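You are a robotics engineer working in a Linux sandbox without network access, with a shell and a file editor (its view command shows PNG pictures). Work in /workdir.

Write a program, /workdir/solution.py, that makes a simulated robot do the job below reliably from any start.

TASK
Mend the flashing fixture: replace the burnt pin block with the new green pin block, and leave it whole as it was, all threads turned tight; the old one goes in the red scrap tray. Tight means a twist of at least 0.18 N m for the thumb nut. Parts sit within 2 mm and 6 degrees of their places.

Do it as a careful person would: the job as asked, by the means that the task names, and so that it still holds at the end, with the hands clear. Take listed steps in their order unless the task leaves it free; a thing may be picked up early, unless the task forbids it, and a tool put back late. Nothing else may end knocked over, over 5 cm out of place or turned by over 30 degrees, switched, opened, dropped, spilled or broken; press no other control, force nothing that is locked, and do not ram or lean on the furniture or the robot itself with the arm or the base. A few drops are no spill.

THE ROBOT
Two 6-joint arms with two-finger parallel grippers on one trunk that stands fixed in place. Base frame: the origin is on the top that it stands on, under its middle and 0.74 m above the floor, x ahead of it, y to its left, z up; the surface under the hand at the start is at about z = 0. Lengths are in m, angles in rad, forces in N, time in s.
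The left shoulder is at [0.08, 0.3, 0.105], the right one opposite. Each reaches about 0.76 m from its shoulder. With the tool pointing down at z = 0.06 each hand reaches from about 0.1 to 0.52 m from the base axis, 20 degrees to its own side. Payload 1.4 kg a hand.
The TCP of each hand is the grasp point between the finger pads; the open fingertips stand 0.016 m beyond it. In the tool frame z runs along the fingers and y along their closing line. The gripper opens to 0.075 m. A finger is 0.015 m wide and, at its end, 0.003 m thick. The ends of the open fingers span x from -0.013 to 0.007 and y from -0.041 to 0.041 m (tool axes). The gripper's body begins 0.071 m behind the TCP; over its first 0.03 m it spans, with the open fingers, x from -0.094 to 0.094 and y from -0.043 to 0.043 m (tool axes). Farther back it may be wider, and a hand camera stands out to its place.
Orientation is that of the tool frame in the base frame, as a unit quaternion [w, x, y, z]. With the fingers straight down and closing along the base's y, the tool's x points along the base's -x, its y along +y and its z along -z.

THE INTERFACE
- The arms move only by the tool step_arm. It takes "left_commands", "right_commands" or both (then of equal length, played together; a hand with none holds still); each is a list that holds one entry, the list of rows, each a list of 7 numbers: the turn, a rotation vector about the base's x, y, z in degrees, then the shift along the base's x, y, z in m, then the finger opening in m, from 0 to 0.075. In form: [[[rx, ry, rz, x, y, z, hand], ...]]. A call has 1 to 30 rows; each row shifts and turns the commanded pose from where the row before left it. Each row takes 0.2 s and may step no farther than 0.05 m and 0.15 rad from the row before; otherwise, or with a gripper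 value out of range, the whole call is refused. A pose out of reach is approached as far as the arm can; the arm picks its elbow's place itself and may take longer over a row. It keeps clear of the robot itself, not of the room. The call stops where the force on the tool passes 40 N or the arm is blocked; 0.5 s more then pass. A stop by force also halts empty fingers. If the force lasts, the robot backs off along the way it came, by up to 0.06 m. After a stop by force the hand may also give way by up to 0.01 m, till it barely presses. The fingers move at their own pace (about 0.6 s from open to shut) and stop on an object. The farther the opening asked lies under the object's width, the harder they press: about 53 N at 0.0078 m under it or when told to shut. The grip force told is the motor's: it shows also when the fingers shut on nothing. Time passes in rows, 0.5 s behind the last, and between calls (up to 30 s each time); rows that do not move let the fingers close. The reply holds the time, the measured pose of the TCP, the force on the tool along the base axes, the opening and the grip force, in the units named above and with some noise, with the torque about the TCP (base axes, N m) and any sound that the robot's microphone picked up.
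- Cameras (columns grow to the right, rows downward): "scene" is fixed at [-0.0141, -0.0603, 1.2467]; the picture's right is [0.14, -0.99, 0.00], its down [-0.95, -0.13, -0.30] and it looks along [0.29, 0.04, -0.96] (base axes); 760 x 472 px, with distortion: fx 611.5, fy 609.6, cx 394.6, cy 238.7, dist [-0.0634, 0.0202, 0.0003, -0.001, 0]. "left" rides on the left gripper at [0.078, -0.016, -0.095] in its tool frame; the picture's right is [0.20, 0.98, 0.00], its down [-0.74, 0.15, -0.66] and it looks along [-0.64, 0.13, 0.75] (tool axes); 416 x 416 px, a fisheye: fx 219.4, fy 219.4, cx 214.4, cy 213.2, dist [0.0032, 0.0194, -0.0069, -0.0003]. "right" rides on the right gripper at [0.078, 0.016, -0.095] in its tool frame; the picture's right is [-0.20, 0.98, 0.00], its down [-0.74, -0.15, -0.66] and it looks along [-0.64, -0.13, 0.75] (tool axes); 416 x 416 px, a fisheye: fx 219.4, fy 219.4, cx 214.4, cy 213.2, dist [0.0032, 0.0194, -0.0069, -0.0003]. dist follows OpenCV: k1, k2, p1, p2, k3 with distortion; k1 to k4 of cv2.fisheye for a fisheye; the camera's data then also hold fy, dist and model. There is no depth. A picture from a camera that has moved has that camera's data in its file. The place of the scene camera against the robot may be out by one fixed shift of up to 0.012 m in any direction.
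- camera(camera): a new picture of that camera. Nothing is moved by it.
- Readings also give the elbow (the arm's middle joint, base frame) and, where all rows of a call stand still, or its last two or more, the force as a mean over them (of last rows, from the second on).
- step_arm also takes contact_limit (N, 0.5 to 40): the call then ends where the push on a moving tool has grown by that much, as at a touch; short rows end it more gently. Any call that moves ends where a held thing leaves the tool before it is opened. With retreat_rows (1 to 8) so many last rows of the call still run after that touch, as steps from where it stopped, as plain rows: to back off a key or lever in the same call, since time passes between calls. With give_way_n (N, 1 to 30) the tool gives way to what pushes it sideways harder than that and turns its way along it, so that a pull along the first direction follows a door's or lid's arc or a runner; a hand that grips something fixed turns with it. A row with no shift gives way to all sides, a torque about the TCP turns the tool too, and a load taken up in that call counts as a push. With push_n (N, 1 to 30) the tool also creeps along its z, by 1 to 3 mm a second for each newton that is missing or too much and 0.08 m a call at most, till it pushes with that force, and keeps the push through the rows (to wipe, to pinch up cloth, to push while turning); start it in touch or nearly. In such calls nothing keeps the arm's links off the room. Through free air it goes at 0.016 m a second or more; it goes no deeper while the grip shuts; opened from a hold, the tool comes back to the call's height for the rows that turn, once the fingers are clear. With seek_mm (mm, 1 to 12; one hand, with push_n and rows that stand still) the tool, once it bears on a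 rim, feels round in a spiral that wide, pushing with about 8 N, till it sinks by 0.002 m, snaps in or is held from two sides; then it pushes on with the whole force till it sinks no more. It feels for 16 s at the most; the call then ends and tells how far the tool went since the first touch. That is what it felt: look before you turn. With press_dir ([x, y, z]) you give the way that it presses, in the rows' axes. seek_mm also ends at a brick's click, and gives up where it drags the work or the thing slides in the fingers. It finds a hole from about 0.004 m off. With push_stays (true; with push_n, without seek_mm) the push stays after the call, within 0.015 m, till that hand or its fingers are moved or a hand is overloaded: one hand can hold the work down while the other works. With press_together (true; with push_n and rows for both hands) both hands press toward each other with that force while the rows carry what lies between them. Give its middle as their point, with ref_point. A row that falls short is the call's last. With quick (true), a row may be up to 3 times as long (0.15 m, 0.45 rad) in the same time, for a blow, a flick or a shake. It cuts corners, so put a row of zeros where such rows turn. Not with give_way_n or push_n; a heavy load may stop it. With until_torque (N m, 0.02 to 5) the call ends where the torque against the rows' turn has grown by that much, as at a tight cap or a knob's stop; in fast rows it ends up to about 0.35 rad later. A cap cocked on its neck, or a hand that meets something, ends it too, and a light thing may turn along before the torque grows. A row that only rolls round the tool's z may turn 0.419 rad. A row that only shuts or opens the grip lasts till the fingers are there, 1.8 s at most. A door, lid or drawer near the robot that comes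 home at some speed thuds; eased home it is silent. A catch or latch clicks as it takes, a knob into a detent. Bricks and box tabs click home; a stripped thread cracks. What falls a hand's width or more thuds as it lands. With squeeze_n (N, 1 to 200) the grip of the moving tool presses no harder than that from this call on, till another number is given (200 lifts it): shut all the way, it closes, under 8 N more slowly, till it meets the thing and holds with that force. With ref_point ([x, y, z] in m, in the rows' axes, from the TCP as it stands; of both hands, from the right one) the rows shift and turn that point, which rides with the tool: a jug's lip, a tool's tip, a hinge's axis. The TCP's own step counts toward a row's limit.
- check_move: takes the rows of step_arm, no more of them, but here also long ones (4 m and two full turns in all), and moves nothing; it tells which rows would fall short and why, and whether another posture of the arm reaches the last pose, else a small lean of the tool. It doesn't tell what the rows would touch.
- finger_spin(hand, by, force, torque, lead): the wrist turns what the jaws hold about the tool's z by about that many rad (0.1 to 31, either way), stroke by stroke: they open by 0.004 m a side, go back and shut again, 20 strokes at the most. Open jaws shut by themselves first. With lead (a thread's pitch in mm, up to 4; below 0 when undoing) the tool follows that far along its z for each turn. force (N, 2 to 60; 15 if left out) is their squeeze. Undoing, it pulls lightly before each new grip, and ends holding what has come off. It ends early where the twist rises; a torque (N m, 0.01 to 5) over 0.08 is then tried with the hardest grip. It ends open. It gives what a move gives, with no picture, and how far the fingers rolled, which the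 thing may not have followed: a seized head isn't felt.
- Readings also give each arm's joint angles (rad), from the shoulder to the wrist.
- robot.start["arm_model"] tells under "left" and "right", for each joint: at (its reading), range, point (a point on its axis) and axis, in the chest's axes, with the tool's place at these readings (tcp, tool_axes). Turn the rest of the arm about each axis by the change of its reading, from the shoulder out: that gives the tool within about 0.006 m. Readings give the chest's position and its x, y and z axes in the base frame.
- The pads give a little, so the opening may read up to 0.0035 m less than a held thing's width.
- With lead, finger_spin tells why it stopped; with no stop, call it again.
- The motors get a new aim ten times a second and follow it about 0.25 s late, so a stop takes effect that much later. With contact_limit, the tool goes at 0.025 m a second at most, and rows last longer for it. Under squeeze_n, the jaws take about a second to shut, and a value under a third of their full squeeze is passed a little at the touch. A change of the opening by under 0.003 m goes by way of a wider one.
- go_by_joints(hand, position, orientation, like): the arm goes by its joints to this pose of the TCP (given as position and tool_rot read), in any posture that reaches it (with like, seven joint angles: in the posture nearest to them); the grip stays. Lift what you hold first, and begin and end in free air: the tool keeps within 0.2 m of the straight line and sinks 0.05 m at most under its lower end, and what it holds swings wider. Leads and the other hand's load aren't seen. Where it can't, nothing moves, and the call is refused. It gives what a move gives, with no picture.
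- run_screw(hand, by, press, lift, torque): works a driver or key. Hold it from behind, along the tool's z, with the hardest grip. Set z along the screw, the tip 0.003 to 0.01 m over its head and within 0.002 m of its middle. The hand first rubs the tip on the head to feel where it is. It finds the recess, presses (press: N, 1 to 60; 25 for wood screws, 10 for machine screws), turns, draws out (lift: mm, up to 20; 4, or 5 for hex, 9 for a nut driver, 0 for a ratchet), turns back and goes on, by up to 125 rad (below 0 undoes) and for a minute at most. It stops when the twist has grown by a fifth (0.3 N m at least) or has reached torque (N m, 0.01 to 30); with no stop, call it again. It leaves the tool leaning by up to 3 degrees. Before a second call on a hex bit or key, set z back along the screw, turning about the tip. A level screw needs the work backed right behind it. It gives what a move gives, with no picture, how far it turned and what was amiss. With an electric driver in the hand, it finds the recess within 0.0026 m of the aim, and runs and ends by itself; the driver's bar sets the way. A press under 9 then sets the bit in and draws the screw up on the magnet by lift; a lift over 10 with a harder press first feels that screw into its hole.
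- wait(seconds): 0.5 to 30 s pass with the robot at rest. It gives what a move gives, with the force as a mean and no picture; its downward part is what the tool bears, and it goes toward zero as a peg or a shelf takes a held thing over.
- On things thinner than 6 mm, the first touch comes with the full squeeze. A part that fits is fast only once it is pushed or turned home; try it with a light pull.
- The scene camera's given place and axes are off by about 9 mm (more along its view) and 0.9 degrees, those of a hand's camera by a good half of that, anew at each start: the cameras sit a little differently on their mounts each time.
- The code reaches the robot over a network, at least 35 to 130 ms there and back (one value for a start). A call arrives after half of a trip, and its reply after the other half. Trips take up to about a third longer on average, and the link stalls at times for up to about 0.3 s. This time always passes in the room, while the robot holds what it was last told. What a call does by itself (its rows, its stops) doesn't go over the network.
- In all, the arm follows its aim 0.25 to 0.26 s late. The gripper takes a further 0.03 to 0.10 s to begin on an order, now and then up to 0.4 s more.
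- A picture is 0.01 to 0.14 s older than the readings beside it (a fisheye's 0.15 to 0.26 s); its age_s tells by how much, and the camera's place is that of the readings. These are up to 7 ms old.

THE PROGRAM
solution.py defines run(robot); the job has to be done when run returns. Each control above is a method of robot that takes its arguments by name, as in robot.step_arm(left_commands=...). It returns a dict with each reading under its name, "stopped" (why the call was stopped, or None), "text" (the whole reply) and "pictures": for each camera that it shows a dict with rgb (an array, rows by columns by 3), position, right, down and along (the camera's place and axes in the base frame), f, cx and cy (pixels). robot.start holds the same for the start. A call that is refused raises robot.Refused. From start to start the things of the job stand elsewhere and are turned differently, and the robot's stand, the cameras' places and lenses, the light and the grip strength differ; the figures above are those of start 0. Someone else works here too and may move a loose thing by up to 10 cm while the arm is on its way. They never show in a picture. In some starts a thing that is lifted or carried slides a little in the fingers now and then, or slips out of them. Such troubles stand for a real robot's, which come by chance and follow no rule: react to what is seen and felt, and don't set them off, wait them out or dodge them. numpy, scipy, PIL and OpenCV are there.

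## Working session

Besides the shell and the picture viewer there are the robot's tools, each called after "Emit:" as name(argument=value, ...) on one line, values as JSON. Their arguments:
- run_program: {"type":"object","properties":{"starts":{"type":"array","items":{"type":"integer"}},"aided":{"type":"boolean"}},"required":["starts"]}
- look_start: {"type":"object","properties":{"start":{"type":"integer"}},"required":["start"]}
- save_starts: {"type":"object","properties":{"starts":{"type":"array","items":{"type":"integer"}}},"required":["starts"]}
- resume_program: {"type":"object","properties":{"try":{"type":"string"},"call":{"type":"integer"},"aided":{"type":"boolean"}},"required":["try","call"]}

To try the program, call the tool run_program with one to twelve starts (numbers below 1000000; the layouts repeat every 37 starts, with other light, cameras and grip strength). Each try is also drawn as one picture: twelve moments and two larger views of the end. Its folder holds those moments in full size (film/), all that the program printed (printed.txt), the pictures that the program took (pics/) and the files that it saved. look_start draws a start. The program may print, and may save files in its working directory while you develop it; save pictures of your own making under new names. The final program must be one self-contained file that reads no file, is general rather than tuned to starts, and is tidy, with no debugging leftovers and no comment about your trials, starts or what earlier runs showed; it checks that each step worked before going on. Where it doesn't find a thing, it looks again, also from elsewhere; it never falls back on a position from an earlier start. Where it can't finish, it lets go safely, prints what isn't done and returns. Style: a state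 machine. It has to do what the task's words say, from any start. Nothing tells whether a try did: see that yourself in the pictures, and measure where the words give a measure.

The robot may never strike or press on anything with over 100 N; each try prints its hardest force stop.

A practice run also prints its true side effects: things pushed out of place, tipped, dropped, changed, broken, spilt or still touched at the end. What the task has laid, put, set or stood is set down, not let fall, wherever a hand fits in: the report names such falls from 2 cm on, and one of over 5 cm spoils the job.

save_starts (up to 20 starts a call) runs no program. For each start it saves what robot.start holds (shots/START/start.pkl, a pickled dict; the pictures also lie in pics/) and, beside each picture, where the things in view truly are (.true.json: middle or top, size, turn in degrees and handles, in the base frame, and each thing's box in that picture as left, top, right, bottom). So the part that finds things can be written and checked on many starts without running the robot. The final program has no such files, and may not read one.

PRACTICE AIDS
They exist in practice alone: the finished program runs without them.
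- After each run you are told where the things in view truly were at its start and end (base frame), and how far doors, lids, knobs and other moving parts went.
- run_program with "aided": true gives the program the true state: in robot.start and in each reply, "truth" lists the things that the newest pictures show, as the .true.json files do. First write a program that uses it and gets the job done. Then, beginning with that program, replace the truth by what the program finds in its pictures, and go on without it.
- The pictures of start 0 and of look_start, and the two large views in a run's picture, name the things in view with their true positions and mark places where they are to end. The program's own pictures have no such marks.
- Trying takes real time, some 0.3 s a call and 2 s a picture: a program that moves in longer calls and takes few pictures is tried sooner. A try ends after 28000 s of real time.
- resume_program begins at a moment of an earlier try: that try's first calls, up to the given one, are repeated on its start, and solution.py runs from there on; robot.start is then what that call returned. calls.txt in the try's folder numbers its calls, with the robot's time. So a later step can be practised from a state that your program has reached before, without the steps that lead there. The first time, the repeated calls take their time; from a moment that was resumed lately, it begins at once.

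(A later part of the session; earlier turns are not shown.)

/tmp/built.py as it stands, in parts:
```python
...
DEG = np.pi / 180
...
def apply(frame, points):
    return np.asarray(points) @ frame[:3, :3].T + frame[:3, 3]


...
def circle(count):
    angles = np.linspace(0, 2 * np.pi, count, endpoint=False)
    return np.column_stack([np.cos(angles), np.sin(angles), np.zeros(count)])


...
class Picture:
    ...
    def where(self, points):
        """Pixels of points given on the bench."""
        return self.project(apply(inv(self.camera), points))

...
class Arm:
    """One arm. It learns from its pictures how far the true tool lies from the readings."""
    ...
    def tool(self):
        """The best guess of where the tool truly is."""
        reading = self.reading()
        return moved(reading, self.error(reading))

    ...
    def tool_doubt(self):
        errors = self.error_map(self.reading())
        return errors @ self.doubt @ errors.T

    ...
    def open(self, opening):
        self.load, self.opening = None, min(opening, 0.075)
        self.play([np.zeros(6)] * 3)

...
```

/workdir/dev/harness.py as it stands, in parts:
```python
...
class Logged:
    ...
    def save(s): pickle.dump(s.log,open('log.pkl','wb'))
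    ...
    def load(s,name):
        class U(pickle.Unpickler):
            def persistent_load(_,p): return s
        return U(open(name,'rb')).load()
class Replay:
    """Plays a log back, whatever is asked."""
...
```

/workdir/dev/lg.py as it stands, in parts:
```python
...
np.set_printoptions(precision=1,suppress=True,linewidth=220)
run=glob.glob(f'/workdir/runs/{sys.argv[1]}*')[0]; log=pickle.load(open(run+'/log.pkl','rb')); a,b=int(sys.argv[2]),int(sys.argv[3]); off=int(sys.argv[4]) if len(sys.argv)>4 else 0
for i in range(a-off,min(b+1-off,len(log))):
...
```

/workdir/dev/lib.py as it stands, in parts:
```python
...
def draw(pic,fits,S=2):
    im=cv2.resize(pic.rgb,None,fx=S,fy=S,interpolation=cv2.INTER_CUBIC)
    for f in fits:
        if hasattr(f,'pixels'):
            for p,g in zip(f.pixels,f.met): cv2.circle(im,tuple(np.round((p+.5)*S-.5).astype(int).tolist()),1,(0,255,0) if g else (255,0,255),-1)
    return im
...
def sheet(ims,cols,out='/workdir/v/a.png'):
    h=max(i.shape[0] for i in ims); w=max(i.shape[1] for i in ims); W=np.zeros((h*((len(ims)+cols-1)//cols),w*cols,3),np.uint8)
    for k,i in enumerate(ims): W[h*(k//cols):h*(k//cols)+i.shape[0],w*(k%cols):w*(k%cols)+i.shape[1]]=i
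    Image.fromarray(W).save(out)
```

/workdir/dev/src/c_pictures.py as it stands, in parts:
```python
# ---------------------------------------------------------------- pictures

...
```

View /workdir/v/a.png

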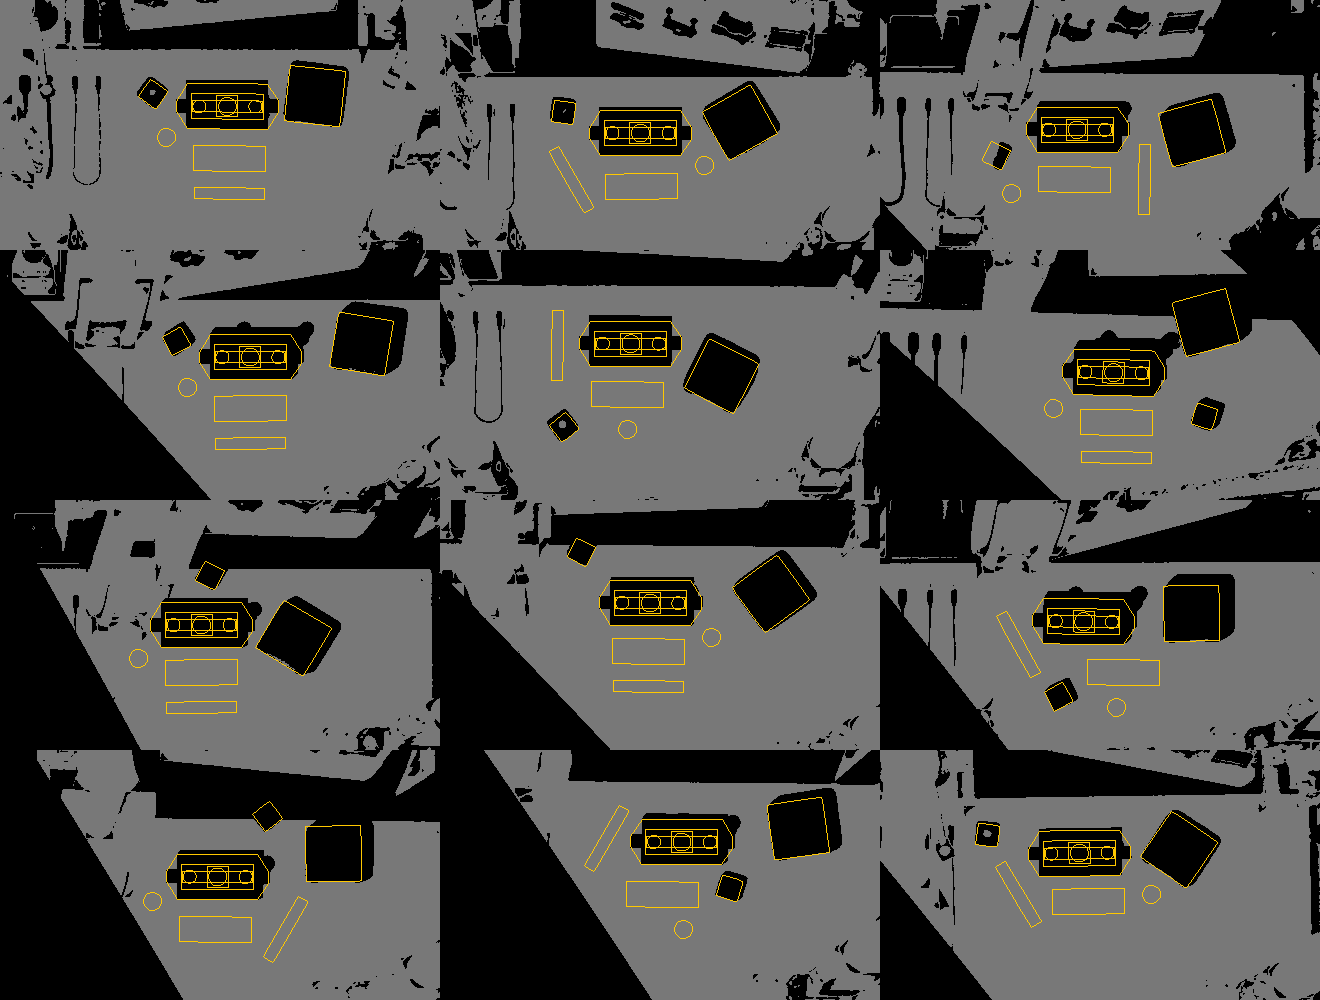

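```bash
cd /workdir; cat > dev/pv.py <<'E'
"""pv.py run off cols scale l,t,r,b calls..."""
import pickle,sys,glob,numpy as np,cv2
from PIL import Image
run=glob.glob(f'/workdir/runs/{sys.argv[1]}*')[0]; log=pickle.load(open(run+'/log.pkl','rb')); off=int(sys.argv[2]); cols=int(sys.argv[3]); S=float(sys.argv[4]); l,t,r,b=map(int,sys.argv[5].split(','))
ims=[]; want=[]
for a in sys.argv[6:]:
    if '-' in a: x,y=map(int,a.split('-')); want+=[i for i in range(x,min(y+1,len(log)+off)) if log[i-off][0]=='camera']
    else: want.append(int(a))
for i in want:
    n,k,rep=log[i-off]; im=np.asarray(rep['pictures'][k['camera']]['rgb'])[t:b,l:r]; im=cv2.resize(im,None,fx=S,fy=S,interpolation=cv2.INTER_CUBIC); cv2.putText(im,str(i),(3,14),0,.5,(255,255,0),1); ims.append(im)
h=max(i.shape[0] for i in ims); w=max(i.shape[1] for i in ims); W=np.zeros((h*((len(ims)+cols-1)//cols),w*cols,3),np.uint8)
for k,i in enumerate(ims): W[h*(k//cols):h*(k//cols)+i.shape[0],w*(k%cols):w*(k%cols)+i.shape[1]]=i
Image.fromarray(W).save('/workdir/v/a.png')
E
python3 dev/pv.py 013 0 2 3 110,60,330,280 289 258 243 234
```

```text
(no output)
```

View /workdir/v/a.png

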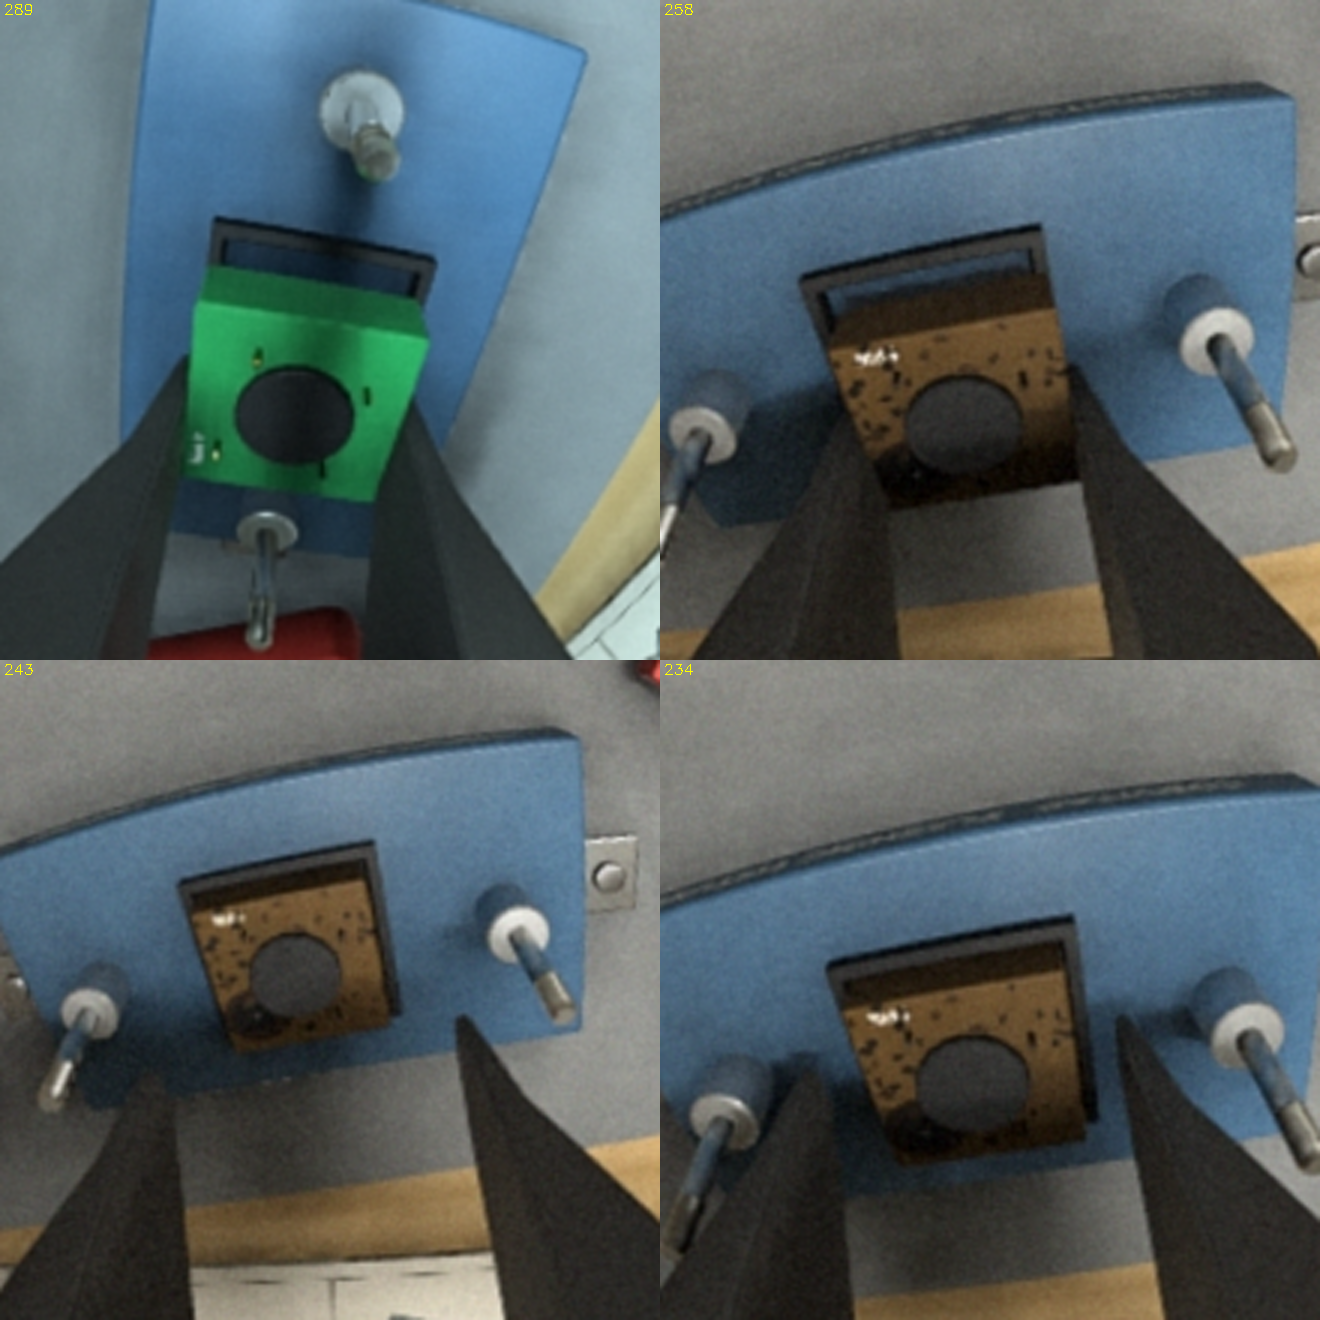

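```bash
cd /workdir/dev; cat > t3.py <<'E'
from lib import *
from harness import *
r=Replay('../runs/013_start1/log.pkl'); L=Logged(r); r.robot=r
def at(name):
    job,st,n=L.load(f'../runs/013_start1/st/{name}.pkl'); r.i=n; P={}
    orig=job.look
    def look():
        p=orig(); P[r.i]=p; return p
    job.look=look
    try: getattr(job,st)()
    except Exception as e: print(repr(e))
    return job,P
ims=[]
for name,i in(('0287_seat',289),('0255_grasp',258),('0223_pick',234)):
    job,P=at(name); p=P[i]; F=job.bench.base.frame; print(name,list(P),job.arm.tool()[:3,3]*1000,F[:3,3]*1000)
    im=cv2.resize(p.rgb,None,fx=5,fy=5,interpolation=cv2.INTER_CUBIC); im=np.clip(255*(im/255.)**.6,0,255).astype(np.uint8)
    for z,c in((.018,(255,0,0)),(.022,(255,255,0)),(.026,(0,255,255))):
        q=p.where(apply(F,[[x,y,z] for x in(-.025,.025) for y in(-.025,.025)]))
        for u in q: cv2.circle(im,tuple(np.round((u+.5)*5-.5).astype(int).tolist()),3,c,-1)
    c=(p.where(apply(F,[0,0,.02]))*5).astype(int); ims.append(im[c[1]-300:c[1]+300,c[0]-300:c[0]+300])
sheet(ims,3)
E
python3 t3.py
```

```text
Trouble('it slipped out of the fingers')
0287_seat [289] [291.89  37.01  54.51] [292.59  38.12   0.  ]
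0255_grasp [258] [294.89  41.61  50.26] [292.59  38.12   0.  ]
0223_pick [225, 227, 234] [292.06  37.55  40.75] [292.59  38.12   0.  ]
```

View /workdir/v/a.png

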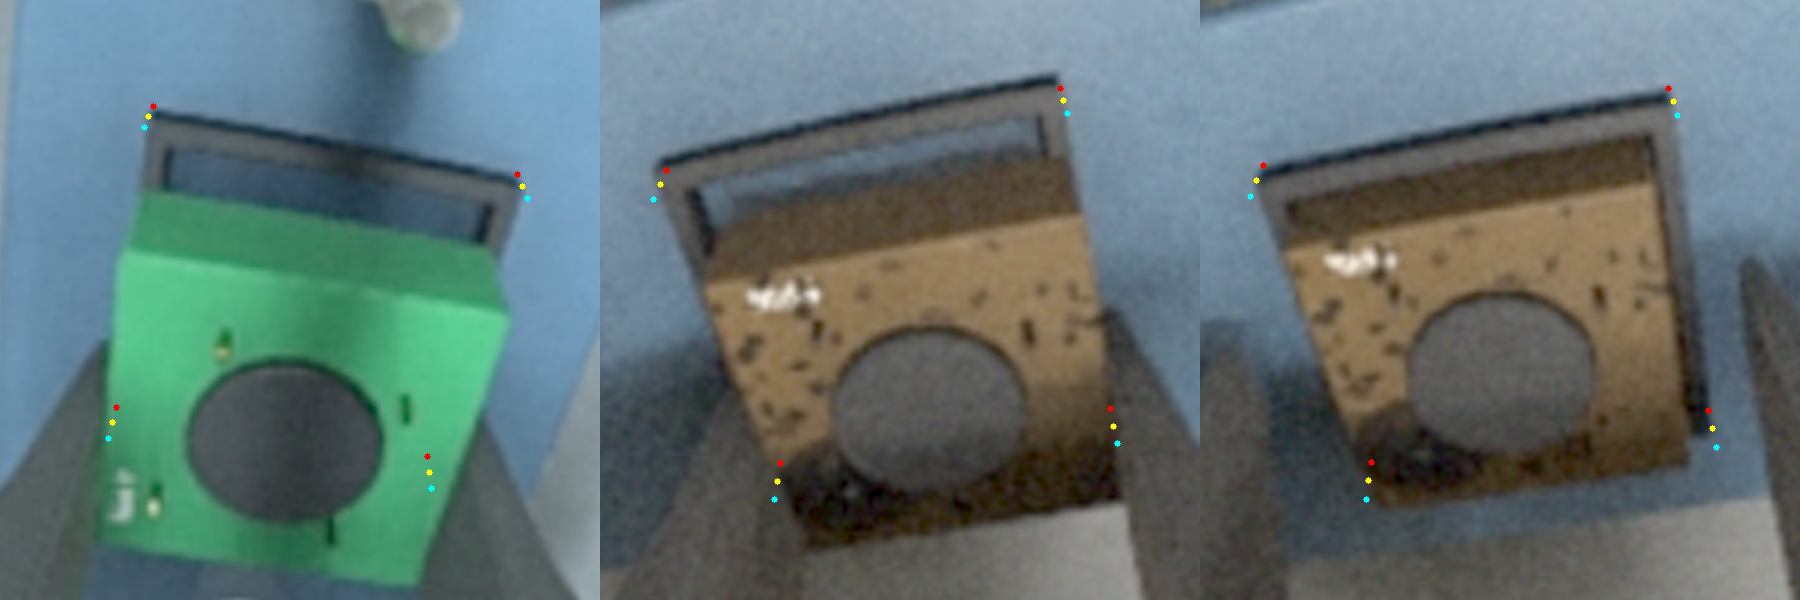

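```bash
cd /workdir/dev; cat > t4.py <<'E'
from lib import *
import lib
from harness import *
run=glob.glob(f'../runs/{sys.argv[1]}*')[0]
r=Replay(run+'/log.pkl'); L=Logged(r); r.robot=r
ims=[]; tb=Arm.take_bearings
def take(self,p,parts,others=(),least=.55):
    f=tb(self,p,parts,others,least); s=np.sqrt(np.diag(self.tool_doubt()))
    print(r.i,f'q{f.quality:.2f}/{f.count}','step',f.step[:3]*1000,f.step[3:]/DEG,'sig',s[:3]*1000,s[3:]/DEG)
    im=draw(p,[f],2)[:620,60:800]; cv2.putText(im,str(r.i),(3,14),0,.5,(255,255,0),1); ims.append(im); return f
Arm.take_bearings=take
for name in sys.argv[2:]:
    job,st,n=L.load(glob.glob(f'{run}/st/{name}*')[0]); r.i=n
    try: getattr(job,st)()
    except Exception as e: print(repr(e))
sheet(ims,3)
E
python3 t4.py 013 0223_pick 0255_grasp 0287_seat 0211_grasp
```

```text
225 q0.94/234 step [-0.04 -1.56 -0.37] [-0.32 -0.37 -0.23] sig [0.42 0.76 0.31] [0.4  0.32 0.14]
227 q0.97/219 step [0.3  0.59 0.13] [ 0.05 -0.17  0.05] sig [0.21 0.54 0.24] [0.36 0.26 0.13]
234 q0.92/208 step [ 0.87 -0.59 -0.05] [ 0.03  0.07 -0.15] sig [0.15 0.48 0.22] [0.35 0.23 0.13]
258 q0.69/193 step [-0.24  0.78  0.15] [ 0.12  0.03 -0.17] sig [0.23 0.54 0.29] [0.38 0.28 0.17]
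289 q0.97/180 step [-0.63  1.06 -0.14] [ 0.05  0.11 -0.21] sig [0.52 0.29 0.28] [0.24 0.49 0.15]
Trouble('it slipped out of the fingers')
214 q0.94/111 step [ 0.51 -0.57 -0.34] [-0.08 -0.07  0.07] sig [0.51 0.44 0.98] [0.32 0.33 0.18]
```

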